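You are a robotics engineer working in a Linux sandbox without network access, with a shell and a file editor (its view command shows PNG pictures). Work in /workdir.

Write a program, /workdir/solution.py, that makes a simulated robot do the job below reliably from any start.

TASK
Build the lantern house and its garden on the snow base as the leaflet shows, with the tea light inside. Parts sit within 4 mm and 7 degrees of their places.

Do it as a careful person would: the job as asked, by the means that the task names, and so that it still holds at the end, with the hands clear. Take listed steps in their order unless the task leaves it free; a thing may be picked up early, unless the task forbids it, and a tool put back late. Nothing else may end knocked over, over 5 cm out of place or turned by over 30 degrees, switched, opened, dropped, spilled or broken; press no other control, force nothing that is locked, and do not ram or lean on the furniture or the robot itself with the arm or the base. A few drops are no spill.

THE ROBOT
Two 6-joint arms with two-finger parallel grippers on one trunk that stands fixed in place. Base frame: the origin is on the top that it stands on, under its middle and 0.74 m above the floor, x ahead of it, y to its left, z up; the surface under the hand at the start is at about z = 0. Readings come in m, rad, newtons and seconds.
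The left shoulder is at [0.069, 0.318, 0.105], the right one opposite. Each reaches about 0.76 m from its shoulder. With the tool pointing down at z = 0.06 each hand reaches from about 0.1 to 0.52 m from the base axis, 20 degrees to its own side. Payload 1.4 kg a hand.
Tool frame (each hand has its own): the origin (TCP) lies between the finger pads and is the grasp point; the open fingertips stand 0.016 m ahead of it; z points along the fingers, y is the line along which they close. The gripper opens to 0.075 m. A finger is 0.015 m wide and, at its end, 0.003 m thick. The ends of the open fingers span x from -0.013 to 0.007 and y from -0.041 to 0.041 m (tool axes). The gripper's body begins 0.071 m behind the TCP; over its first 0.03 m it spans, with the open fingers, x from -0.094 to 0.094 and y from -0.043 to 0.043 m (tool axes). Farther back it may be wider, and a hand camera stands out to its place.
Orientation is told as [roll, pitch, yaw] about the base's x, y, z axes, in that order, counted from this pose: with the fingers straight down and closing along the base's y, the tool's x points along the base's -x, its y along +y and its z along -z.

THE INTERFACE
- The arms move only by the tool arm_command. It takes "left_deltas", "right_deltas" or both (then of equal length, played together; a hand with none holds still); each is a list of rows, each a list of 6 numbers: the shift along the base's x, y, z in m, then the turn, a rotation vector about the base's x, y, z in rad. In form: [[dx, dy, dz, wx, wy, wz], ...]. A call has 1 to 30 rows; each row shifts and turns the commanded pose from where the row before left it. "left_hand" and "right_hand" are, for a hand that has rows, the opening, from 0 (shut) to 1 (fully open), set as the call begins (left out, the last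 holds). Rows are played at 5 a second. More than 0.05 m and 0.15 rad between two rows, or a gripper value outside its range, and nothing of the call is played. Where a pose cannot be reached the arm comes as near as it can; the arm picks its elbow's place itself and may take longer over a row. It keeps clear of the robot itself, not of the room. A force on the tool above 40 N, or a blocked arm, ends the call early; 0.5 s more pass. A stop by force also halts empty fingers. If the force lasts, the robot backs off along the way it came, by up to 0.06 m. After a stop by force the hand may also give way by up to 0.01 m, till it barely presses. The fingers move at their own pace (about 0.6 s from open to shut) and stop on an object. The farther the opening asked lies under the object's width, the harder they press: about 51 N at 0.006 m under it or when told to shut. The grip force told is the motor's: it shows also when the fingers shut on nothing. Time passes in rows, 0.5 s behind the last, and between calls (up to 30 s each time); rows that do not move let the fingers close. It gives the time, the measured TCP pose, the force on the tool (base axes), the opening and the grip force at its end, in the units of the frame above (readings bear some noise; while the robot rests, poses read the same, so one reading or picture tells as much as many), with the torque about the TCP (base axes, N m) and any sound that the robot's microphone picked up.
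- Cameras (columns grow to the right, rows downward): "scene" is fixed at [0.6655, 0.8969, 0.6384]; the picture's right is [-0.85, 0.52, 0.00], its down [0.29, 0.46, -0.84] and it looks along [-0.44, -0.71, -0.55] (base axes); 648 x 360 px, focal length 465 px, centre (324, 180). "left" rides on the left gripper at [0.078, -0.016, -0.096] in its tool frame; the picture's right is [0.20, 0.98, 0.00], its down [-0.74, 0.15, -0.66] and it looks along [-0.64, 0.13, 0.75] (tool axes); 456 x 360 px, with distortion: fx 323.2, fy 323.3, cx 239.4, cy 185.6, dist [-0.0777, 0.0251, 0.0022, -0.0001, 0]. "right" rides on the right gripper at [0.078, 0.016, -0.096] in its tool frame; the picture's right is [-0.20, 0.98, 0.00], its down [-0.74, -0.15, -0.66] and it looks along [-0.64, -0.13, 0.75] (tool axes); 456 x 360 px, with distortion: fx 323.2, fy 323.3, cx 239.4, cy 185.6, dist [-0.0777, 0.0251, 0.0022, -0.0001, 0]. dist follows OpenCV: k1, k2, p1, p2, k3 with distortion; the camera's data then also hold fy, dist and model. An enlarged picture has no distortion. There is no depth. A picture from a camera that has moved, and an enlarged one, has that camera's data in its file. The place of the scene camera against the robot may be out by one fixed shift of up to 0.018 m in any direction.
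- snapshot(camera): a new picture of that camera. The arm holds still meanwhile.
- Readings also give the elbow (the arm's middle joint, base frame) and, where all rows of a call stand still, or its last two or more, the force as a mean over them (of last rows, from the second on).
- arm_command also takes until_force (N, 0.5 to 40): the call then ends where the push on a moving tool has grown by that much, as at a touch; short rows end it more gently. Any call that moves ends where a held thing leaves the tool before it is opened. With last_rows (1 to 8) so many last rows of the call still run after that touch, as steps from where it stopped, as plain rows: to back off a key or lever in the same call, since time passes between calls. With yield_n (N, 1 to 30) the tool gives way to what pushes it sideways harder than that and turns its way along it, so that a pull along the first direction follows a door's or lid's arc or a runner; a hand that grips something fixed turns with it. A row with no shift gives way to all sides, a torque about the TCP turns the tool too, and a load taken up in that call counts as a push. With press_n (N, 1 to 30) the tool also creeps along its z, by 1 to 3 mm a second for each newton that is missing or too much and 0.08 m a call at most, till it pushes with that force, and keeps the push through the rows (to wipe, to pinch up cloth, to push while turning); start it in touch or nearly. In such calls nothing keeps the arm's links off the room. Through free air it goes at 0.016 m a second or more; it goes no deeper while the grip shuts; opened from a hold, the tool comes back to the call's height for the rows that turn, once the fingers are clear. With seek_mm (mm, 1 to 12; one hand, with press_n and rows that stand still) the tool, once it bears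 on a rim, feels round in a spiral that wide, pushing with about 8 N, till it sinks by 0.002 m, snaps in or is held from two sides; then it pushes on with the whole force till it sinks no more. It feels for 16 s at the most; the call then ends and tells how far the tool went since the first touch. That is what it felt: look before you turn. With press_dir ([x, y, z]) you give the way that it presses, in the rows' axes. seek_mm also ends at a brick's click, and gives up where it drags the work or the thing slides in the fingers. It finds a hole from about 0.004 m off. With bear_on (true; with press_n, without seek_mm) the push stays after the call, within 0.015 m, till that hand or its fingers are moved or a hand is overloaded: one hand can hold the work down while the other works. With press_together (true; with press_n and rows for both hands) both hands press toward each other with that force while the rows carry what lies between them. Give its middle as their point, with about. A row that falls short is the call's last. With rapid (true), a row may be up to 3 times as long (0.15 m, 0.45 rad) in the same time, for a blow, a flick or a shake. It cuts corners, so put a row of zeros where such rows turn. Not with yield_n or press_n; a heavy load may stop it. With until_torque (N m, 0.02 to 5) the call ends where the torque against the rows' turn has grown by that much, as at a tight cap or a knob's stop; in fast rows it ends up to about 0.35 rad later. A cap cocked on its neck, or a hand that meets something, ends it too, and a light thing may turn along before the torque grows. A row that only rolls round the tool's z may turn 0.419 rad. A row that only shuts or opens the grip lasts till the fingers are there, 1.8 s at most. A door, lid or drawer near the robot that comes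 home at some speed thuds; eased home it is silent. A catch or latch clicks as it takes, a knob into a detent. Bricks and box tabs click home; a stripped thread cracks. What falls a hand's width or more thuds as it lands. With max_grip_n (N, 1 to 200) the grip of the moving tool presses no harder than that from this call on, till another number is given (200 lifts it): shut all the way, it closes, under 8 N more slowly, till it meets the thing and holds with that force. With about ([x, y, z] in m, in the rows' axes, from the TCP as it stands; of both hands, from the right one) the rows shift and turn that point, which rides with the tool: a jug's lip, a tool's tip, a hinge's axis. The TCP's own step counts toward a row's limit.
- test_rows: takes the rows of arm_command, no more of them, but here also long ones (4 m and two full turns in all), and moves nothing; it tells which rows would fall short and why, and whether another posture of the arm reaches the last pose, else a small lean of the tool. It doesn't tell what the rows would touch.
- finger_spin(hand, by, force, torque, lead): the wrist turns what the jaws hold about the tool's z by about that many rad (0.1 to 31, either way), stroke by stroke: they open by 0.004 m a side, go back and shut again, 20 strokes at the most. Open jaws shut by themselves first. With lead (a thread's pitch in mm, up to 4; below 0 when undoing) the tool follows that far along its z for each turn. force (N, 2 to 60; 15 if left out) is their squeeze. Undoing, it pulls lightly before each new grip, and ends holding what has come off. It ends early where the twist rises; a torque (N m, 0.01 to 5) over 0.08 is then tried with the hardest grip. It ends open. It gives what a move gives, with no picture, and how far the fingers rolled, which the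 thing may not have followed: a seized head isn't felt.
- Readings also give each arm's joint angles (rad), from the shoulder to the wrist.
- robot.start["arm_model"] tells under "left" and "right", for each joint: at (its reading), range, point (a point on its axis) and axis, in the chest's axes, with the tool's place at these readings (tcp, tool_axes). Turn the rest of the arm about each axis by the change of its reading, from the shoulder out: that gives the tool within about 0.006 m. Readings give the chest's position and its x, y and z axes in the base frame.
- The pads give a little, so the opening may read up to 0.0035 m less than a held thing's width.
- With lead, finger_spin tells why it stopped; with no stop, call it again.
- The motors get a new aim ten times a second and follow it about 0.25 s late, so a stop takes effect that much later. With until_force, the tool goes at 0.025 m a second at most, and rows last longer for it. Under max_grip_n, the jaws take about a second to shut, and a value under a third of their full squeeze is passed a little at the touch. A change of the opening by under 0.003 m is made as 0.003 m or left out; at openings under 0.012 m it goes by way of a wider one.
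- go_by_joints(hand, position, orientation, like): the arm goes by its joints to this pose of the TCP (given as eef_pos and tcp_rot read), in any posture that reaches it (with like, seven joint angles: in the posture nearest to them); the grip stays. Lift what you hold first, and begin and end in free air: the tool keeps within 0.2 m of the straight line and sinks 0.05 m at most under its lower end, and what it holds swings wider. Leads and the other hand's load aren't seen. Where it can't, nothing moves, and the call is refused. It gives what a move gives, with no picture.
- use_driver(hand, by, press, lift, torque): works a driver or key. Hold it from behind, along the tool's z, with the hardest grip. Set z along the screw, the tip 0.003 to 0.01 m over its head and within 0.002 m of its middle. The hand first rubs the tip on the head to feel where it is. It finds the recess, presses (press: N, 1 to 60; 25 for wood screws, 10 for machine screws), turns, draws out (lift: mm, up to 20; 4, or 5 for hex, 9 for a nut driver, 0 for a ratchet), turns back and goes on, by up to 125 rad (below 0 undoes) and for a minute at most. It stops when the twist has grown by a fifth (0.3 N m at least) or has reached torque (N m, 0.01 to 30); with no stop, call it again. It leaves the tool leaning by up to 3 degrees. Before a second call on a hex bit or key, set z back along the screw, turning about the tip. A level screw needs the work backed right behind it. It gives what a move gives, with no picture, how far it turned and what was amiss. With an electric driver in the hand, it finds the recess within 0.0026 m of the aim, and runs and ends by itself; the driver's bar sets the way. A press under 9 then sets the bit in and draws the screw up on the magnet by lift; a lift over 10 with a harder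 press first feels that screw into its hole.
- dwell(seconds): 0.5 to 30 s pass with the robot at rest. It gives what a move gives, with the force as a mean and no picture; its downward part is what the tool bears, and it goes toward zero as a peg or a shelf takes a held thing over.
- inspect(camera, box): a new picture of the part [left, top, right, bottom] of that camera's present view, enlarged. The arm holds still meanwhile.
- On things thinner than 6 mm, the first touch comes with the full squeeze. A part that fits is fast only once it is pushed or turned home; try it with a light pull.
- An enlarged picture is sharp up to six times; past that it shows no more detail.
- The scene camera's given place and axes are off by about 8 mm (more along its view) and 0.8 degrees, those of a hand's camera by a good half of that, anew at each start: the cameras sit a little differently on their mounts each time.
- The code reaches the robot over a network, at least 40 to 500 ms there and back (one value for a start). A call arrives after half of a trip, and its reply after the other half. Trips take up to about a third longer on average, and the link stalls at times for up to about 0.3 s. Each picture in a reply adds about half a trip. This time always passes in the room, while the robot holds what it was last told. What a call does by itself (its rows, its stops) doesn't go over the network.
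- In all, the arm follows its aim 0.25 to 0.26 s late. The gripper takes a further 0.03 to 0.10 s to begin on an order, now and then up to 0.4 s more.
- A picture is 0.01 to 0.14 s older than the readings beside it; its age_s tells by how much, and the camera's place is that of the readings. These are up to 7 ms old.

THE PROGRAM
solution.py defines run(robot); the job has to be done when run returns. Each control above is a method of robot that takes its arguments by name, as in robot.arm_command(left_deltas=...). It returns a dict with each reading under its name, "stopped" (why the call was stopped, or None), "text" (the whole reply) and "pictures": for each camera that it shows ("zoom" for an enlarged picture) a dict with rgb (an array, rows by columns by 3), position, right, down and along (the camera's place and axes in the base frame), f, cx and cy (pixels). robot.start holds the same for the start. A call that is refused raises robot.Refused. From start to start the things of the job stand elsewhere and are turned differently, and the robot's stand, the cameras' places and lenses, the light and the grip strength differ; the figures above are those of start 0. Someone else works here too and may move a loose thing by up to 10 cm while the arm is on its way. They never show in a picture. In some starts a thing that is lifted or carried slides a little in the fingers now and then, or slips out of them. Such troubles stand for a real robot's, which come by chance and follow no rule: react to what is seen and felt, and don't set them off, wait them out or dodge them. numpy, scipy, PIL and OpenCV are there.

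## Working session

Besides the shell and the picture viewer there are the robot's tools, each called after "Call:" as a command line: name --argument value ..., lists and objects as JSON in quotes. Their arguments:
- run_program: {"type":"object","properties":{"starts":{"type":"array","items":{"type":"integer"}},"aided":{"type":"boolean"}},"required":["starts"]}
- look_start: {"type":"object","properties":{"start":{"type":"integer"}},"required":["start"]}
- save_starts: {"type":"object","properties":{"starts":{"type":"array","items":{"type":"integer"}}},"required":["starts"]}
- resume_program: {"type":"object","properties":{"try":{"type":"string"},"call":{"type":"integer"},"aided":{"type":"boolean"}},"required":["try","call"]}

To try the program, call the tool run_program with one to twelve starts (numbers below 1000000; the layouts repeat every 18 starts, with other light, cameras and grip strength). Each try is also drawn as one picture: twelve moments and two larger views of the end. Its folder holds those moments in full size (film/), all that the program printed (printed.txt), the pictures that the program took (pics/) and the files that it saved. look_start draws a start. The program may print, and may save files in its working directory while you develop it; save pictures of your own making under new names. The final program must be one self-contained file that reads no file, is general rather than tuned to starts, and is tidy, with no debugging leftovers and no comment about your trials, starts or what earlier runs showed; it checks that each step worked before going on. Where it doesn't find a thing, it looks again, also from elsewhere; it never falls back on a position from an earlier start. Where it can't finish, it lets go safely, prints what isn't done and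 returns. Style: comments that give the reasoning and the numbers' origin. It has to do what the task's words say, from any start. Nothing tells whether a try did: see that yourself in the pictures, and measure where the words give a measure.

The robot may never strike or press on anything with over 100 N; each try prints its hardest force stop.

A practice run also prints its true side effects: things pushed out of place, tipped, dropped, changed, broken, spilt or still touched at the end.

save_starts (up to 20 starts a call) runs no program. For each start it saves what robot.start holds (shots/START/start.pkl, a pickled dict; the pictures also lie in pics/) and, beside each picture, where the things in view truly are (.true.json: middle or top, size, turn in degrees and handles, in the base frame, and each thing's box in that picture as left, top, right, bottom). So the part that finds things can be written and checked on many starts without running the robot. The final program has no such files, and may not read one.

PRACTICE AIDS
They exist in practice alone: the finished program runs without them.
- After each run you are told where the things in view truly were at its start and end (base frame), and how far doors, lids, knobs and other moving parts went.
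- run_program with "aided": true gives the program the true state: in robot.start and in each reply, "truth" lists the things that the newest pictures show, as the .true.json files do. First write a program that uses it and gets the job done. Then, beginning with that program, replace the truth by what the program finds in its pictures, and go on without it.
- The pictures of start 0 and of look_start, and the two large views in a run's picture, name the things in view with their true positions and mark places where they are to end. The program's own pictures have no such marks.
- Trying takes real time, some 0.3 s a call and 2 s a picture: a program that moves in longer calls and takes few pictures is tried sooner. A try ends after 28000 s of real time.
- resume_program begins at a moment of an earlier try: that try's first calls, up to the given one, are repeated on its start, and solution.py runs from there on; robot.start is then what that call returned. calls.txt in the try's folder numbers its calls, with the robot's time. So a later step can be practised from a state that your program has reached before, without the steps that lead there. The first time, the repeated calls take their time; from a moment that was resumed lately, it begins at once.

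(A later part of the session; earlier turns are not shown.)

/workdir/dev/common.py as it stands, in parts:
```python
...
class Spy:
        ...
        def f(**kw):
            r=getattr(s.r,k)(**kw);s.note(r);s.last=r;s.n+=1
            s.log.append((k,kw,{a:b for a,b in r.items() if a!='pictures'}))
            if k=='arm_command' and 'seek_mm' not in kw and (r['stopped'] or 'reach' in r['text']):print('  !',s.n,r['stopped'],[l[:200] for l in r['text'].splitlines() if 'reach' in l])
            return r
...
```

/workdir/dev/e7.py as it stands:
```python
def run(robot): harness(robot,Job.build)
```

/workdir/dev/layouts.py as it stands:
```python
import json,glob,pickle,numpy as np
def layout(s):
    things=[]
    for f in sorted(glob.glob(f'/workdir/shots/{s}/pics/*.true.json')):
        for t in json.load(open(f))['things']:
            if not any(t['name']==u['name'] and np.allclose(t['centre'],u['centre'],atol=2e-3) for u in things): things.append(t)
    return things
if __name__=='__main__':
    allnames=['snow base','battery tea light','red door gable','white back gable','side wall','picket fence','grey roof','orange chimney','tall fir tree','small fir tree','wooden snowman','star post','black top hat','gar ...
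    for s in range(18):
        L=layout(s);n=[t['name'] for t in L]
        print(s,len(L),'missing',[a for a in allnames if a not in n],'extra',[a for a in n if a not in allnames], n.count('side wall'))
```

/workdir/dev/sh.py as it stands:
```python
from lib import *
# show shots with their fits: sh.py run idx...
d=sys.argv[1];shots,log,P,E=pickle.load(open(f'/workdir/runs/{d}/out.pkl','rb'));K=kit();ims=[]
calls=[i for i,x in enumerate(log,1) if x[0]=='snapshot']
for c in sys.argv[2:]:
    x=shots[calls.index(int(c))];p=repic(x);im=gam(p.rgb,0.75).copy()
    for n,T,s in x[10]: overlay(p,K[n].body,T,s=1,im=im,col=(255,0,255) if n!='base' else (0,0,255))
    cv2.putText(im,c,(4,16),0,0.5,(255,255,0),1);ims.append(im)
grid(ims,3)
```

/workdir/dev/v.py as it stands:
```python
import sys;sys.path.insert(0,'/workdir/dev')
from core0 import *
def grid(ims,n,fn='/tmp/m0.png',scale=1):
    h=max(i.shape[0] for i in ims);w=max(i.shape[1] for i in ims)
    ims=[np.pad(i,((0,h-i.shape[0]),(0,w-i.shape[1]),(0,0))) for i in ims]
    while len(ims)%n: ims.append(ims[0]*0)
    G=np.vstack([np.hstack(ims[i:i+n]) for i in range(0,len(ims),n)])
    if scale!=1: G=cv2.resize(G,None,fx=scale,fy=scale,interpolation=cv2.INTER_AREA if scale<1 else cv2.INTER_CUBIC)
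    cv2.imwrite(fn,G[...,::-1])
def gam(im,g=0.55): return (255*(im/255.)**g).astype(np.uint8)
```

Call:
resume_program --try "018_start1" --call 105 --aided true

```text
start 1: the program ran to its end; ended at 759 s after 137 calls; force stops 0; side effects: lh back is still touched; picture: runs/022_start1/film.png
truly, at the start (base frame, m): snow base middle [0.281, -0.147, 0.01], turned -85.0 degrees; battery tea light middle [0.246, -0.409, 0.019], turned 32.0 degrees; red door gable middle [0.338, 0.096, 0.066], turned -90.0 degrees; white back gable middle [0.393, 0.097, 0.066], turned -90.0 degrees; side wall middle [0.228, 0.096, 0.043], turned -90.0 degrees; side wall middle [0.283, 0.096, 0.043], turned -90.0 degrees; picket fence middle [0.173, 0.095, 0.029], turned -90.0 degrees; grey roof middle [0.455, -0.2, 0.04], turned 87.0 degrees; orange chimney middle [0.102, -0.104, 0.021], turned -180.0 degrees; tall fir tree middle [0.471, -0.489, 0.055], turned -111.0 degrees; small fir tree middle [0.2, -0.343, 0.038], turned 96.0 degrees; wooden snowman middle [0.292, -0.555, 0.038], turned -66.0 degrees; star post middle [0.422, -0.41, 0.063], turned -84.0 degrees; black top hat middle [0.188, -0.495, 0.009], turned 141.0 degrees; wall block middle [0.288, 0.096, 0.008], turned -90.0 degrees; garden block middle [0.419, -0.376, 0.008], turned -84.0 degrees
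truly, at the end (base frame, m): snow base middle [0.273, -0.148, 0.01], turned -87.0 degrees; battery tea light middle [0.289, -0.141, 0.032], turned 48.0 degrees; red door gable middle [0.246, -0.144, 0.07], turned -87.0 degrees; white back gable middle [0.335, -0.146, 0.082], turned -88.0 degrees; side wall middle [0.273, -0.057, 0.023], turned -163.0 degrees; side wall middle [0.29, -0.184, 0.047], turned -177.0 degrees; picket fence middle [0.173, 0.095, 0.029], turned -90.0 degrees; grey roof middle [0.455, -0.2, 0.04], turned 87.0 degrees; orange chimney middle [0.102, -0.104, 0.021], turned -180.0 degrees; tall fir tree middle [0.471, -0.489, 0.055], turned -111.0 degrees; small fir tree middle [0.2, -0.343, 0.038], turned 96.0 degrees; wooden snowman middle [0.292, -0.555, 0.038], turned -66.0 degrees; star post middle [0.422, -0.41, 0.063], turned -84.0 degrees; garden block middle [0.419, -0.376, 0.008], turned -84.0 degrees; wall block middle [0.288, 0.096, 0.008], turned -90.0 degrees; lantern house leaflet middle [0.646, -0.16, 0.133], turned -90.0 degrees
 0.1 -0.2] gap 4.1 5.0
   track base  0.85 137 [-1.8  1.7  0.1] [ 0.1  0.2 -0. ]
   track red gable  0.54 100 [-0.7 -0.2 -0.2] [ 0.  -0.4  0.2]
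# mark over red gable 159
   track base  0.84 175 [ 0.1 -0.1  0.1] [0.  0.  0.1]
   track red gable  0.52 97 [ 0.1 -0.   0. ] [ 0.   0.1 -0.1]
   dab [0. 0.] [-1.1 -0.5 -0.4] [-1.  -1.3  5.9]
   dab [0.4 0.4] [ 0.2  1.  -0.2] [ 0.2 -0.3  5.1]
   dab [ 0.8 -0.8] [ 1.4 -1.  -0.1] [-0.7 -1.   4.1]
   dab [ 0.  -0.8] [ 0.3 -0.3 -0.1] [ 1.1 -0.4  7.5]
   dab [-1.6  1.2] [-1.3  0.5 -8.4] [-0.3  0.3 -0.9]
   track base  0.81 172 [ 0.2 -0.1 -0.1] [-0.   0.1  0. ]
   track red gable  0.7 75 [0. 0. 0.] [-0. -0. -0.]
   home [-1.1  0.3  0. ] [ 0.4 -0.7  2.4]
   track base  0.82 165 [ 0.6 -0.7  0.3] [-0.  -0.  -0.2]
   track red gable  0.76 151 [ 0.2 -0.3 -0.7] [ 0.5  0.3 -0.1]
   sits True [-1.4  0.3 -0.6  0.2  0.7 -0.2]
  TRUE [-0.  0. -0.] foot 0.011 tilt 0 yaw 0 base [0.281, -0.147] -85.0
# mark white gable 174
  plan right 3.3 (1, -30)
   track rack  0.77 485 [ 1.3 -0.2  0.2] [ 0.1 -0.1 -0.1]
   track white gable  0.77 127 [-2.3  0.2  0.2] [-0.1  0.8  3. ]
  plan right 3.6 (1, -35)
   track white gable  0.67 102 [ 1.3 -0.1 -0.3] [-0.  -0.4 -3. ]
  grip [ 0.3  1.1 -0.3 -0.2 -0.  -0. ] gap 4.1 5.0
   track base WIDE 0.45 9 [-0.6  0.   0. ] [0.  0.  0.1]
the base is not where it was; trying again
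find base 0.06 0.2 [-0.003 -0.003 -0.001]
   track base  0.65 11 [0.7 1.2 0.5] [0.  0.  0.1]
the base is not where it was; trying again
find base 0.03 0.18 [ 0.038 -0.051 -0.005]
   track base  0.57 8 [-0.9  0.5  0.2] [ 0.  -0.   0.1]
the base is not where it was; trying again
find base 0.16 0.19 [-0.004  0.002 -0.003]
   track base  0.56 9 [1.  0.5 0.3] [ 0.  -0.   0.1]
the base is not where it was; trying again
find base 0.15 0.18 [ 0.    -0.001 -0.002]
   track base WIDE 0.56 9 [0.2 2.9 0.2] [ 0.  -0.   0.3]
the base is not where it was; trying again
find base 0.1 0.14 [-0.008 -0.    -0.002]
   track base WIDE 0.35 13 [ 2.2  1.8 -0.1] [-0.   0.  -6.1]
the base is not where it was; trying again
find base 0.02 0.02 [ 0.093 -0.072 -0.002]
find base 0.03 0.14 [ 0.001 -0.022  0.001]
   track base WIDE 0.21 11 [ 7.7 -1.8  0.1] [ 0.  -0.  -4.9]
the base is not where it was; trying again
find base 0.02 0.12 [ 0.053 -0.014  0.001]
find base 0.08 0.15 [-0.001 -0.003 -0.002]
   track base WIDE 0.5 7 [0.6 6.8 0.5] [ 0.  -0.   0.2]
the base is not where it was; trying again
TROUBLE the white gable is not in its place
cpu 55 calls 242 pics 40
```

```bash
cd /workdir; head -150 runs/022_start1/printed.txt
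```

```text
# mark left wall 105
   track base  0.95 304 [-0.4  0.2 -0. ] [0. 0. 0.]
   track left wall WIDE 0.68 103 [ 1.6 -0.4  2.6] [-1.   4.8  1.4]
# mark over left wall 107
   track base  0.95 298 [-0.1  0.5  0.1] [-0.  -0.1  0.1]
   track left wall  0.72 109 [ 0. -0.  0.] [-0.  0.  0.]
   dab [0. 0.] [-0.3  0.3 -0.7] [-0.6  0.   3.9]
   dab [ 0.8 -0.4] [ 1.  -0.2 -6.4] [-0.1  1.   0.2]
   track base  0.95 304 [ 0.   0.2 -0.1] [ 0. -0.  0.]
   track left wall  0.8 65 [0.  0.1 0. ] [-0.1  0.1 -0.1]
   home [ 0.9  0.2 -0.5] [ 0.6 -0.7  1.7]
   track base  0.95 294 [-0.3 -0.3  0.3] [-0.  -0.   0.1]
   track left wall  0.68 115 [ 0.2 -0.4 -0.3] [-0.3  0.1 -0.1]
   sits True [-1.1 -0.1 -1.  -0.1 -0.   0.1]
  TRUE [-0.  0.  0.] foot 0.011 tilt 0 yaw -180 base [0.281, -0.147] -85.0
# mark right wall 119
  plan right 1.2 (0, -15)
   track rack  0.86 651 [-2.2  0.4 -1.8] [-0.1  0.1  0.3]
   track right wall  0.83 161 [-0.2 -0.2 -0.5] [-0.4  0.4 -0.3]
  plan right 1.2 (0, -15)
   track right wall  0.64 117 [ 0.6 -0.3 -0.2] [ 0.  -0.3  0.2]
  grip [-0.6  0.4 -0.4  0.   0.   0. ] gap 4.1 5.0
   track base  0.83 171 [ 0.9 -1.2  0.1] [-0.1 -0.1 -0.2]
   track right wall  0.66 96 [-0.6 -0.2  0.2] [-0.  -0.8  0. ]
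# mark over right wall 132
   track base  0.93 195 [-0.6  0.8  0. ] [ 0.  -0.1  0.2]
   track right wall  0.73 106 [-0. -0.  0.] [-0. -0.  0.]
   dab [0. 0.] [ 0.1  0.1 -0.6] [0.8 0.1 4.5]
   dab [-0.8 -0.8] [-0.5 -0.1 -0.7] [-0.3 -0.1  4.8]
   dab [ 1.2 -0.8] [ 1.8 -0.6 -7. ] [ 0.3 -1.   0.3]
   track base  0.86 215 [ 0.1  0.  -0.2] [ 0.   0.1 -0.1]
   track right wall  0.85 63 [0. 0. 0.] [-0.1  0.  -0.1]
   home [ 1.8 -0.1 -0.4] [1.6 0.7 3.6]
   track base  0.86 219 [-0.3  0.3  0.4] [-0.  -0.   0.1]
   track right wall  0.67 115 [ 0.3 -0.3 -0.1] [ 0.2  0.3 -0.4]
   sits True [-0.9  0.3 -0.8 -0.5 -0.  -0.1]
  TRUE [-0. -0.  1.] foot 0.011 tilt 0 yaw -180 base [0.281, -0.147] -85.0
# mark red gable 145
  plan right 2.7 (1, -25)
   track rack  0.77 551 [ 1.5 -0.5  0. ] [ 0.1 -0.2  0. ]
   track red gable  0.85 175 [ 0.3  0.1 -0.5] [ 0.1 -0.1 -0.3]
  plan right 2.7 (1, -25)
   track red gable  0.82 161 [ 0.6  0.  -0.5] [ 0.   0.2 -0.2]
  grip [-0.  -0.  -0.2  0.   0.1 -0.2] gap 4.1 5.0
   track base  0.85 137 [-1.8  1.7  0.1] [ 0.1  0.2 -0. ]
   track red gable  0.54 100 [-0.7 -0.2 -0.2] [ 0.  -0.4  0.2]
# mark over red gable 159
   track base  0.84 175 [ 0.1 -0.1  0.1] [0.  0.  0.1]
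   track red gable  0.52 97 [ 0.1 -0.   0. ] [ 0.   0.1 -0.1]
   dab [0. 0.] [-1.1 -0.5 -0.4] [-1.  -1.3  5.9]
   dab [0.4 0.4] [ 0.2  1.  -0.2] [ 0.2 -0.3  5.1]
   dab [ 0.8 -0.8] [ 1.4 -1.  -0.1] [-0.7 -1.   4.1]
   dab [ 0.  -0.8] [ 0.3 -0.3 -0.1] [ 1.1 -0.4  7.5]
   dab [-1.6  1.2] [-1.3  0.5 -8.4] [-0.3  0.3 -0.9]
   track base  0.81 172 [ 0.2 -0.1 -0.1] [-0.   0.1  0. ]
   track red gable  0.7 75 [0. 0. 0.] [-0. -0. -0.]
   home [-1.1  0.3  0. ] [ 0.4 -0.7  2.4]
   track base  0.82 165 [ 0.6 -0.7  0.3] [-0.  -0.  -0.2]
   track red gable  0.76 151 [ 0.2 -0.3 -0.7] [ 0.5  0.3 -0.1]
   sits True [-1.4  0.3 -0.6  0.2  0.7 -0.2]
  TRUE [-0.  0. -0.] foot 0.011 tilt 0 yaw 0 base [0.281, -0.147] -85.0
# mark white gable 174
  plan right 3.3 (1, -30)
   track rack  0.77 485 [ 1.3 -0.2  0.2] [ 0.1 -0.1 -0.1]
   track white gable  0.77 127 [-2.3  0.2  0.2] [-0.1  0.8  3. ]
  plan right 3.6 (1, -35)
   track white gable  0.67 102 [ 1.3 -0.1 -0.3] [-0.  -0.4 -3. ]
  grip [ 0.3  1.1 -0.3 -0.2 -0.  -0. ] gap 4.1 5.0
   track base WIDE 0.45 9 [-0.6  0.   0. ] [0.  0.  0.1]
the base is not where it was; trying again
find base 0.06 0.2 [-0.003 -0.003 -0.001]
   track base  0.65 11 [0.7 1.2 0.5] [0.  0.  0.1]
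the base is not where it was; trying again
find base 0.03 0.18 [ 0.038 -0.051 -0.005]
   track base  0.57 8 [-0.9  0.5  0.2] [ 0.  -0.   0.1]
the base is not where it was; trying again
find base 0.16 0.19 [-0.004  0.002 -0.003]
   track base  0.56 9 [1.  0.5 0.3] [ 0.  -0.   0.1]
the base is not where it was; trying again
find base 0.15 0.18 [ 0.    -0.001 -0.002]
   track base WIDE 0.56 9 [0.2 2.9 0.2] [ 0.  -0.   0.3]
the base is not where it was; trying again
find base 0.1 0.14 [-0.008 -0.    -0.002]
   track base WIDE 0.35 13 [ 2.2  1.8 -0.1] [-0.   0.  -6.1]
the base is not where it was; trying again
find base 0.02 0.02 [ 0.093 -0.072 -0.002]
find base 0.03 0.14 [ 0.001 -0.022  0.001]
   track base WIDE 0.21 11 [ 7.7 -1.8  0.1] [ 0.  -0.  -4.9]
the base is not where it was; trying again
find base 0.02 0.12 [ 0.053 -0.014  0.001]
find base 0.08 0.15 [-0.001 -0.003 -0.002]
   track base WIDE 0.5 7 [0.6 6.8 0.5] [ 0.  -0.   0.2]
the base is not where it was; trying again
TROUBLE the white gable is not in its place
cpu 55 calls 242 pics 40
```

```bash
cd /workdir/dev && python - <<'E'
from lib import *
shots,log,P,E=pickle.load(open('/workdir/runs/022_start1/out.pkl','rb'))
print([(i,[f[0] for f in s[10]]) for i,s in zip([i for i,x in enumerate(log,1) if x[0]=='snapshot'],shots)][:26])
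E
python - <<'E'
import subprocess,pickle,sys
sys.path.insert(0,'/workdir/dev')
from lib import *
shots,log,P,E=pickle.load(open('/workdir/runs/022_start1/out.pkl','rb'))
c=[i for i,x in enumerate(log,1) if x[0]=='snapshot']
subprocess.run(['python','sh.py','022_start1']+[str(c[k]) for k in (1,3,7,12,13,14,15,16,19)])
E
```

```text
[(107, ['base', 'left wall']), (111, ['base', 'left wall']), (115, ['base', 'left wall']), (119, ['base', 'left wall']), (121, ['rack', 'right wall']), (124, ['right wall']), (132, ['base', 'right wall']), (136, ['base', 'right wall']), (141, ['base', 'right wall']), (145, ['base', 'right wall']), (147, ['rack', 'red gable']), (150, ['red gable']), (159, ['base', 'red gable']), (163, ['base', 'red gable']), (170, ['base', 'red gable']), (174, ['base', 'red gable']), (176, ['rack', 'white gable']), (179, ['white gable']), (188, ['base']), (191, []), (193, ['base']), (196, []), (198, ['base']), (202, []), (205, []), (207, ['base'])]
```

View /tmp/m0.png

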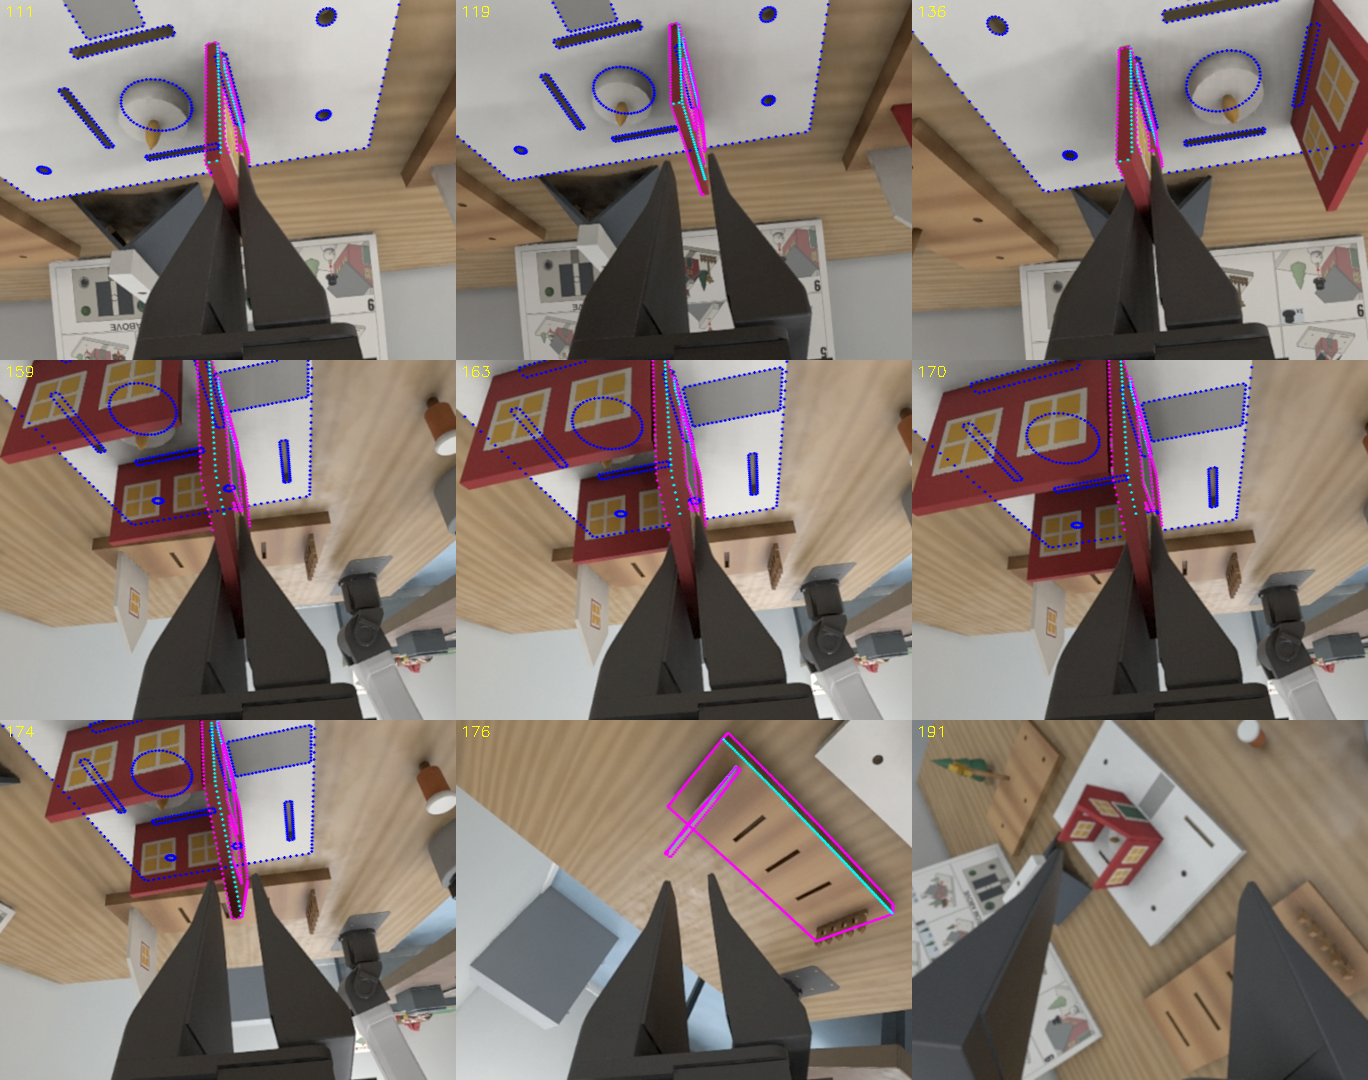

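```bash
cd /workdir && ls && wc -l src/*.py && cat src/a_geom.py src/b_kin.py src/c_solid.py
```

```text
dev
pics
runs
shots
solution.py
src
start0
  110 src/a_geom.py
   68 src/b_kin.py
  231 src/c_solid.py
  182 src/d_kit.py
   58 src/d_tool.py
  259 src/e_vision.py
  207 src/f_arm.py
  113 src/g_plan.py
  258 src/h_scene.py
   72 src/i_grasp.py
  209 src/j_job.py
 1767 total
import copy

import cv2
import numpy as np
from scipy.optimize import least_squares
from scipy.sparse.csgraph import dijkstra
from scipy.spatial.distance import cdist
from scipy.spatial.transform import Rotation

MM = 0.001
DEG = np.pi / 180
EX, EY, EZ = np.eye(3)
RANDOM = np.random.default_rng(0)


# ---------------------------------------------------------------- geometry

def rot(vector):
    return Rotation.from_rotvec(np.reshape(vector, (-1, 3))).as_matrix().reshape(np.shape(vector) + (3,))


def rotvec(matrix):
    return Rotation.from_matrix(matrix.reshape(-1, 3, 3)).as_rotvec().reshape(matrix.shape[:-1])


def pose(R=None, p=None):
    """4 x 4 pose(s) from rotation(s) and place(s)."""
    R = np.eye(3) if R is None else np.asarray(R, float)
    p = np.zeros(3) if p is None else np.asarray(p, float)
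    T = np.zeros(np.broadcast_shapes(R.shape[:-2], p.shape[:-1]) + (4, 4))
    T[..., :3, :3], T[..., :3, 3], T[..., 3, 3] = R, p, 1
    return T


def turn(axis, angle):
    """Pose(s) turned about coordinate axis 0, 1 or 2."""
    c, s = np.cos(angle), np.sin(angle)
    T = np.zeros(np.shape(angle) + (4, 4))
    i, j = (axis + 1) % 3, (axis + 2) % 3
    T[..., axis, axis] = T[..., 3, 3] = 1
    T[..., i, i], T[..., i, j], T[..., j, i], T[..., j, j] = c, -s, s, c
    return T


def shift(x=0.0, y=0.0, z=0.0):
    return pose(p=np.stack(np.broadcast_arrays(x, y, z), -1))


def standing(x, y, z=0.0, yaw=0.0):
    return shift(x, y, z) @ turn(2, yaw)


def inv(T):
    Rt = np.swapaxes(T[..., :3, :3], -1, -2)
    return pose(Rt, -(Rt @ T[..., :3, 3:])[..., 0])


def apply(T, points):
    """Points (n x 3) carried by one pose, or by each of a stack of poses."""
    return points @ np.swapaxes(T[..., :3, :3], -1, -2) + T[..., None, :3, 3]


def place_of(T):
    return T[..., :3, 3]


def yaw_of(T):
    return np.arctan2(T[..., 1, 0], T[..., 0, 0])


def tilt_of(T):
    return np.arccos(np.clip(T[..., 2, 2], -1, 1))


def dot(a, b):
    return np.einsum("...i,...i", a, b)


def norm(v):
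    return np.sqrt(dot(v, v))


def unit(v):
    return v / np.maximum(norm(v), 1e-12)[..., None]


def wrap(angle):
    return (angle + np.pi) % (2 * np.pi) - np.pi


def step_between(A, B):
    """Shift and turn (base axes) that lead from pose A to pose B: a row of arm_command."""
    return np.concatenate([place_of(B) - place_of(A), rotvec(B[..., :3, :3] @ np.swapaxes(A[..., :3, :3], -1, -2))], -1)


def stepped(T, step):
    step = np.asarray(step, float)
    return pose(rot(step[..., 3:]) @ T[..., :3, :3], place_of(T) + step[..., :3])


def line(A, B, length, angle):
    """Poses from just after A up to B, at most `length` and `angle` apart."""
    step = step_between(A, B)
    n = int(max(1, np.ceil(max(norm(step[:3]) / length, norm(step[3:]) / angle) - 1e-6)))
    return stepped(A, np.arange(1, n + 1)[:, None] / n * step)


def combinations(*axes):
    """Every combination of the given values, one flat array for each axis."""
    return [a.ravel() for a in np.meshgrid(*axes, indexing="ij")]


# ---------------------------------------------------------------- the arms
# Link lengths and joint ranges are those of robot.start["arm_model"], brought to the upright posture.

HANDS = ("left", "right")
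SIDE = {"left": 1, "right": -1}
UPPER_ARM, FOREARM, WRIST_DROP = 0.264, (0.245, 0.06), 0.074
SHOULDER_OFFSET = 0.02
WRIST_TO_TCP = np.array([-0.044, 0.0, -0.1663])
JOINT_LOW = np.array([-2.583, -1.536, 0.035, -1.536, 0.035, -2.059])
JOINT_HIGH = np.array([3.019, 2.059, 3.054, 1.536, 3.107, 2.059])
FINGERS_DOWN = pose(np.diag([-1.0, 1.0, -1.0]))
FULL_GAP = 0.075


def arm_foot(hand):
    return np.array([0.06, 0.3 * SIDE[hand], 0.105])


def link_frames(hand, q):
    """Frames of upper arm, forearm, wrist link and tool for joint angles q (... x 6)."""
    s = -SIDE[hand]                                      # the left arm counts three joints the other way
    upper = pose(p=arm_foot(hand)) @ turn(2, s * q[..., 0]) @ shift(x=SHOULDER_OFFSET) @ turn(1, q[..., 1])
    fore = upper @ shift(z=UPPER_ARM) @ turn(1, q[..., 2] - np.pi / 2)
    wrist = fore @ shift(FOREARM[0], 0, FOREARM[1]) @ turn(1, q[..., 3] - np.pi / 2) @ shift(z=-WRIST_DROP)
    tool = (wrist @ turn(0, -s * (q[..., 4] - np.pi / 2)) @ turn(2, -s * q[..., 5])
            @ pose(p=WRIST_TO_TCP) @ FINGERS_DOWN)
    return upper, fore, wrist, tool


def forward(hand, q):
    return link_frames(hand, q)[-1]


def inverse(hand, T):
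    """Joint angles for tool pose(s) T, and how far (rad) they stay from the ends of their ranges."""
    s = -SIDE[hand]
    R = (T @ FINGERS_DOWN)[..., :3, :3]
    w = place_of(T) - R @ WRIST_TO_TCP - arm_foot(hand)
    swing = np.arctan2(w[..., 1], w[..., 0])
    M = turn(2, -swing)[..., :3, :3] @ R
    pitch = np.arctan2(M[..., 0, 2], M[..., 2, 2])
    side = -np.arcsin(np.clip(M[..., 1, 2], -1, 1))
    roll = np.arctan2(M[..., 1, 0], M[..., 1, 1])
    x = np.hypot(w[..., 0], w[..., 1]) - SHOULDER_OFFSET + WRIST_DROP * np.sin(pitch)
    z = w[..., 2] + WRIST_DROP * np.cos(pitch)
    fore = np.hypot(*FOREARM)
    cos_bend = (x * x + z * z - UPPER_ARM ** 2 - fore ** 2) / (2 * UPPER_ARM * fore)
    bend = np.arccos(np.clip(cos_bend, -1, 1))
    q2 = np.arctan2(x, z) - np.arctan2(fore * np.sin(bend), UPPER_ARM + fore * np.cos(bend))
    q3 = bend + np.arctan2(FOREARM[1], FOREARM[0])
    q = np.stack([s * swing, q2, q3, wrap(pitch - q2 - q3 + np.pi), np.pi / 2 - s * side, -s * roll], -1)
    return q, np.where(np.abs(cos_bend) < 1, joint_room(q), -1.0)


def hand_reach(q):
    """How far out from the shoulder the elbow lies, and from the elbow the wrist's last joint."""
    pitch = q[..., 1] + q[..., 2]
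    fore = FOREARM[0] * np.sin(pitch) - FOREARM[1] * np.cos(pitch) + WRIST_DROP * np.sin(pitch + q[..., 3])
    return UPPER_ARM * np.sin(q[..., 1]), fore


def joint_room(q):
    """Distance (rad) from the joints' ends. Singular postures count as ends: a nearly straight elbow, a wrist bent
    far aside and a wrist over the foot."""
    room = np.minimum(q - JOINT_LOW, JOINT_HIGH - q).min(-1)
    return np.min([room, q[..., 2] - 0.5, 1.1 - np.abs(q[..., 4] - np.pi / 2), 10 * (sum(hand_reach(q)) - 0.02)], 0)


# ---------------------------------------------------------------- paints
# Brightness when lit, red against green and blue against green (logarithms, for a picture scaled to white), then how
# far brightness and colour stray. Measured on the things in pictures from both hands, under different lights.

WHITE = (0.05, -0.01, 0.01, 0.2, 0.05)
RED = (-0.9, 0.87, 0.05, 0.3, 0.14)
DARK_GREEN = (-1.0, -0.45, -0.23, 0.3, 0.1)
LIGHT_GREEN = (-0.75, -0.34, -0.48, 0.3, 0.09)
ORANGE = (-0.7, 0.52, -0.42, 0.35, 0.11)
GOLD = (-0.5, 0.27, -0.9, 0.35, 0.2)
AMBER = (-0.45, 0.24, -0.55, 0.3, 0.12)
BLUE = (-0.75, -0.42, 0.52, 0.35, 0.2)
SLATE = (-1.05, -0.07, 0.09, 0.3, 0.05)
BLACK = (-1.25, -0.01, 0.02, 0.3, 0.07)
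WOOD = (-0.7, 0.28, -0.31, 0.3, 0.07)
BEECH = (-0.55, 0.25, -0.28, 0.3, 0.05)
BIRCH = (-0.25, 0.13, -0.23, 0.25, 0.06)
OAK = (-0.5, 0.16, -0.22, 0.25, 0.05)


# ---------------------------------------------------------------- solids
# A solid gives distances (for clearance and for what hides what), points on its skin (for colours and for carried
# things) and edges (for fitting it into a picture). An edge is a row of five vectors and a colour: its place, its
# direction, the normals of its two faces, and the way out of the solid.

def along(corners, spacing, closed=True):
    """Points spread along a polygon, and the direction of its side at each."""
    points, directions = [], []
    for a, b in zip(corners, np.roll(corners, -1, 0) if closed else corners[1:]):
        n = max(1, int(round(norm(b - a) / spacing)))
        points.append(a + ((np.arange(n) + 0.5) / n)[:, None] * (b - a))
        directions.append(np.tile(unit(b - a), (n, 1)))
    return np.vstack(points), np.vstack(directions)


def edge_rows(point, direction, face_a, face_b, out=None):
    out = face_a + face_b if out is None else out
    return np.stack(np.broadcast_arrays(point, direction, face_a, face_b, out), -2).reshape(-1, 5, 3)


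def carried(T, rows):
    """Rows of one place and some directions, seen from the frame that T leads to."""
    rows = rows @ T[:3, :3].T
    rows[:, 0] += place_of(T)
    return rows


def swept(vectors, angles):
    """Vectors turned about z by each of the angles."""
    return apply(turn(2, angles), vectors)


class Solid:
    """An outline (mm, in x and z, anticlockwise) extruded along y or, with no thickness, turned about z."""
    CELL, BORDER = 0.4 * MM, 0.02

    def __init__(self, outline, thickness=None, paint=WHITE, at=None):
        flat = np.array(outline, float) * MM
        self.corners = np.insert(flat, 1, 0, 1)
        self.half = None if thickness is None else thickness * MM / 2
        self.paint, self.at = paint, np.eye(4) if at is None else at
        self.size = np.ptp(flat, axis=0).max()
        if not self.half:
            flat = np.vstack([flat, flat[::-1] * [-1, 1]])
        self.low, self.high = flat.min(0) - self.BORDER, flat.max(0) + self.BORDER
        self.cell = max(self.CELL, self.size / 400)
        mask = np.zeros(np.ceil((self.high - self.low) / self.cell).astype(int)[::-1] + 1, np.uint8)
        cv2.fillPoly(mask, [np.round((flat - self.low) / self.cell * 16).astype(np.int32)], 1, shift=4)
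        outside, inside = (cv2.distanceTransform(m, cv2.DIST_L2, cv2.DIST_MASK_PRECISE) for m in (1 - mask, mask))
        self.table = np.where(mask, 1 - inside, outside) * self.cell

    def distance(self, points):
        """Signed distance from the solid."""
        points = (points - place_of(self.at)) @ self.at[:3, :3]
        u = points[..., 0] if self.half else np.hypot(points[..., 0], points[..., 1])
        v = points[..., 2]
        uc, vc = np.clip(u, self.low[0], self.high[0]), np.clip(v, self.low[1], self.high[1])
        d = self.table[((vc - self.low[1]) / self.cell + 0.5).astype(int), ((uc - self.low[0]) / self.cell + 0.5).astype(int)]
        d = d + 0.85 * np.hypot(u - uc, v - vc)
        if not self.half:
            return d
        e = np.abs(points[..., 1]) - self.half
        return np.minimum(np.maximum(d, e), 0) + np.hypot(np.maximum(d, 0), np.maximum(e, 0))

    def skin(self, spacing):
        """Rows of a point on the surface and the normal there, about evenly spread."""
        rim, direction = along(self.corners, spacing, closed=bool(self.half))
        rows = np.stack([rim, np.cross(EY, direction)], 1)
        if self.half:
            x, z = combinations(*(np.arange(a + spacing / 2, b, spacing) for a, b in zip(rim.min(0)[::2], rim.max(0)[::2])))
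            grid = np.stack([x, 0 * x, z], -1)
            grid = grid[self.distance(apply(self.at, grid)) < 0]
            layers = along(np.outer([-1, 1], self.half * EY), spacing, closed=False)[0]
            rows = [rows + [y, 0 * y] for y in layers]
            rows += [np.stack([grid + s * self.half * EY, 0 * grid + s * EY], 1) for s in (-1, 1)]
        else:
            rows = [swept(row, np.linspace(0, 2 * np.pi, int(2 * np.pi * row[0, 0] / spacing) + 1, endpoint=False) + k)
                    for k, row in enumerate(rows)]
        return carried(self.at, np.vstack(rows))

    def edges(self, coarseness=1):
        spacing = max(2 * MM, self.size / 45) * coarseness
        point, direction = along(self.corners, spacing, closed=bool(self.half))
        normal = np.cross(EY, direction)
        ahead = unit(np.roll(self.corners, -1, 0) - self.corners)
        behind = np.roll(ahead, 1, 0)
        convex = np.cross(ahead, behind)[:, 1] > 1e-6
        if not self.half:
            convex &= self.corners[:, 0] > 0
        corner, before, after = self.corners[convex], np.cross(EY, behind[convex]), np.cross(EY, ahead[convex])
        if self.half:
            rows = [edge_rows(point + s * self.half * EY, direction, s * EY, normal) for s in (-1, 1)]
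            rows += [edge_rows(corner + y, EY, before, after)
                     for y in along(np.outer([-1, 1], self.half * EY), spacing, closed=False)[0]]
        else:
            half_facet = coarseness * np.pi / 48
            a = np.arange(half_facet, 2 * np.pi, 2 * half_facet)
            rows = [edge_rows(swept(point, a), swept(direction, a), swept(normal, a - half_facet), swept(normal, a + half_facet)),
                    edge_rows(swept(corner, a), swept(EY[None], a), swept(before, a), swept(after, a))]
        return carried(self.at, np.vstack(rows))


class Mark:
    """A line (mm) drawn on a flat face; seen from the side of `facing`, the paint lies to its left."""

    def __init__(self, corners, facing, paint, closed=True):
        self.corners, self.facing, self.paint, self.closed = np.array(corners, float) * MM, facing, paint, closed
        self.at = np.eye(4)

    def edges(self):
        point, direction = along(self.corners, 2.5 * MM, self.closed)
        return carried(self.at, edge_rows(point, direction, self.facing, np.zeros(3), np.cross(direction, self.facing)))


class Body:
    """The shape of a thing: solids, and marks on them, in one frame. Its sketch is a coarse set of its main edges."""

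    def __init__(self, *pieces):
        self.pieces = pieces
        self.solids = [p for p in pieces if isinstance(p, Solid)]
        self.skin, self.skin_paint = painted(self.solids, [s.skin(max(4 * MM, s.size / 18)) for s in self.solids])
        self.edges, self.edge_paint = painted(pieces, [p.edges() for p in pieces])
        plain = [s for s in self.solids if s.size > 5 * MM]
        self.sketch, self.sketch_paint = painted(plain, [s.edges(coarseness=4) for s in plain])
        self.lumps, self.paints = [s.edges(coarseness=4)[:, 0] for s in plain], {s.paint for s in plain}
        self.middle = (self.edges[:, 0].min(0) + self.edges[:, 0].max(0)) / 2
        self.radius = norm(self.edges[:, 0] - self.middle).max()

    def distance(self, points):
        return np.min([np.ones(points.shape[:-1])] + [s.distance(points) for s in self.solids], 0)

    def pieces_at(self, T):
        pieces = [copy.copy(p) for p in self.pieces]
        for piece in pieces:
            piece.at = T @ piece.at
        return pieces


def painted(pieces, rows):
    """The rows of all the pieces in one array, and the paint of each row."""
    paints = np.repeat([p.paint for p in pieces], [len(r) for r in rows], 0)
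    return np.vstack(rows or [np.zeros((0, 2, 3))]), paints.astype(np.float32)


class Balls:
    """A cluster of balls that can stand in for a body as an obstacle."""

    def __init__(self, centres, radii):
        self.centres, self.radii, self.middle = centres, radii, centres.mean(0)
        self.radius = (norm(centres - self.middle) + radii).max()

    def distance(self, points):
        return (cdist(points.reshape(-1, 3), self.centres) - self.radii).min(1).reshape(points.shape[:-1])


def rectangle(x0, x1, z0, z1):
    return [(x0, z0), (x1, z0), (x1, z1), (x0, z1)]


def arc(radius, x, z, first, last, count):
    return [(x + radius * np.cos(a), z + radius * np.sin(a)) for a in np.linspace(first, last, count) * DEG]


def mirrored(right_half):
    return right_half + [(-x, z) for x, z in right_half[::-1] if x > 0]


def block(length, width, height, paint=WHITE):
    return Solid(rectangle(-length / 2, length / 2, 0, height), width, paint)


def turned(profile, paint=WHITE, at=None):
    return Solid([(0, profile[0][1])] + profile + [(0, profile[-1][1])], None, paint, at)


def rod(radius, z0, z1, paint=WHITE, at=None):
    return turned([(radius, z0), (radius, z1)], paint, at)


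def clearance(centres, radii, obstacles, enough=0.04):
    """Least gap between each set of balls (k x n x 3) and the obstacles (body, pose, extra margin), up to `enough`."""
    gaps = np.full(centres.shape[:2], float(enough))
    flat = centres.reshape(-1, 3)
    all_radii = np.tile(radii, len(centres))
    squares = (flat ** 2).sum(-1)
    for body, T, margin in obstacles:
        middle = apply(T, body.middle[None])[0]
        near = np.nonzero(squares - 2 * flat @ middle + middle @ middle < (body.radius + margin + enough + all_radii) ** 2)[0]
        if len(near):
            d = body.distance(apply(inv(T), flat[near])) - all_radii[near] - margin
            gaps.flat[near] = np.minimum(gaps.flat[near], d)
    return gaps.min(1)


def hidden(eye, points, obstacles):
    """Which of the points one of the obstacles hides from the eye."""
    length = norm(eye - points)
    ray = (eye - points) / length[:, None]
    result = np.zeros(len(points), bool)
    for body, T, _ in obstacles:
        to_middle = apply(T, body.middle[None])[0] - points
        nearest = (to_middle * ray).sum(1)
        half_chord = np.sqrt(np.maximum(body.radius ** 2 - (to_middle ** 2).sum(1) + nearest ** 2, 0))
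        first, last = np.maximum(nearest - half_chord, 0), np.minimum(nearest + half_chord, length)
        k = np.nonzero((last > first) & ~result)[0]
        steps = first[k, None] + (last - first)[k, None] * np.linspace(0, 1, 40) ** 1.4
        samples = points[k, None] + steps[..., None] * ray[k, None]
        result[k] = (body.distance(apply(inv(T), samples)) <= 0).any(1)
    return result
```

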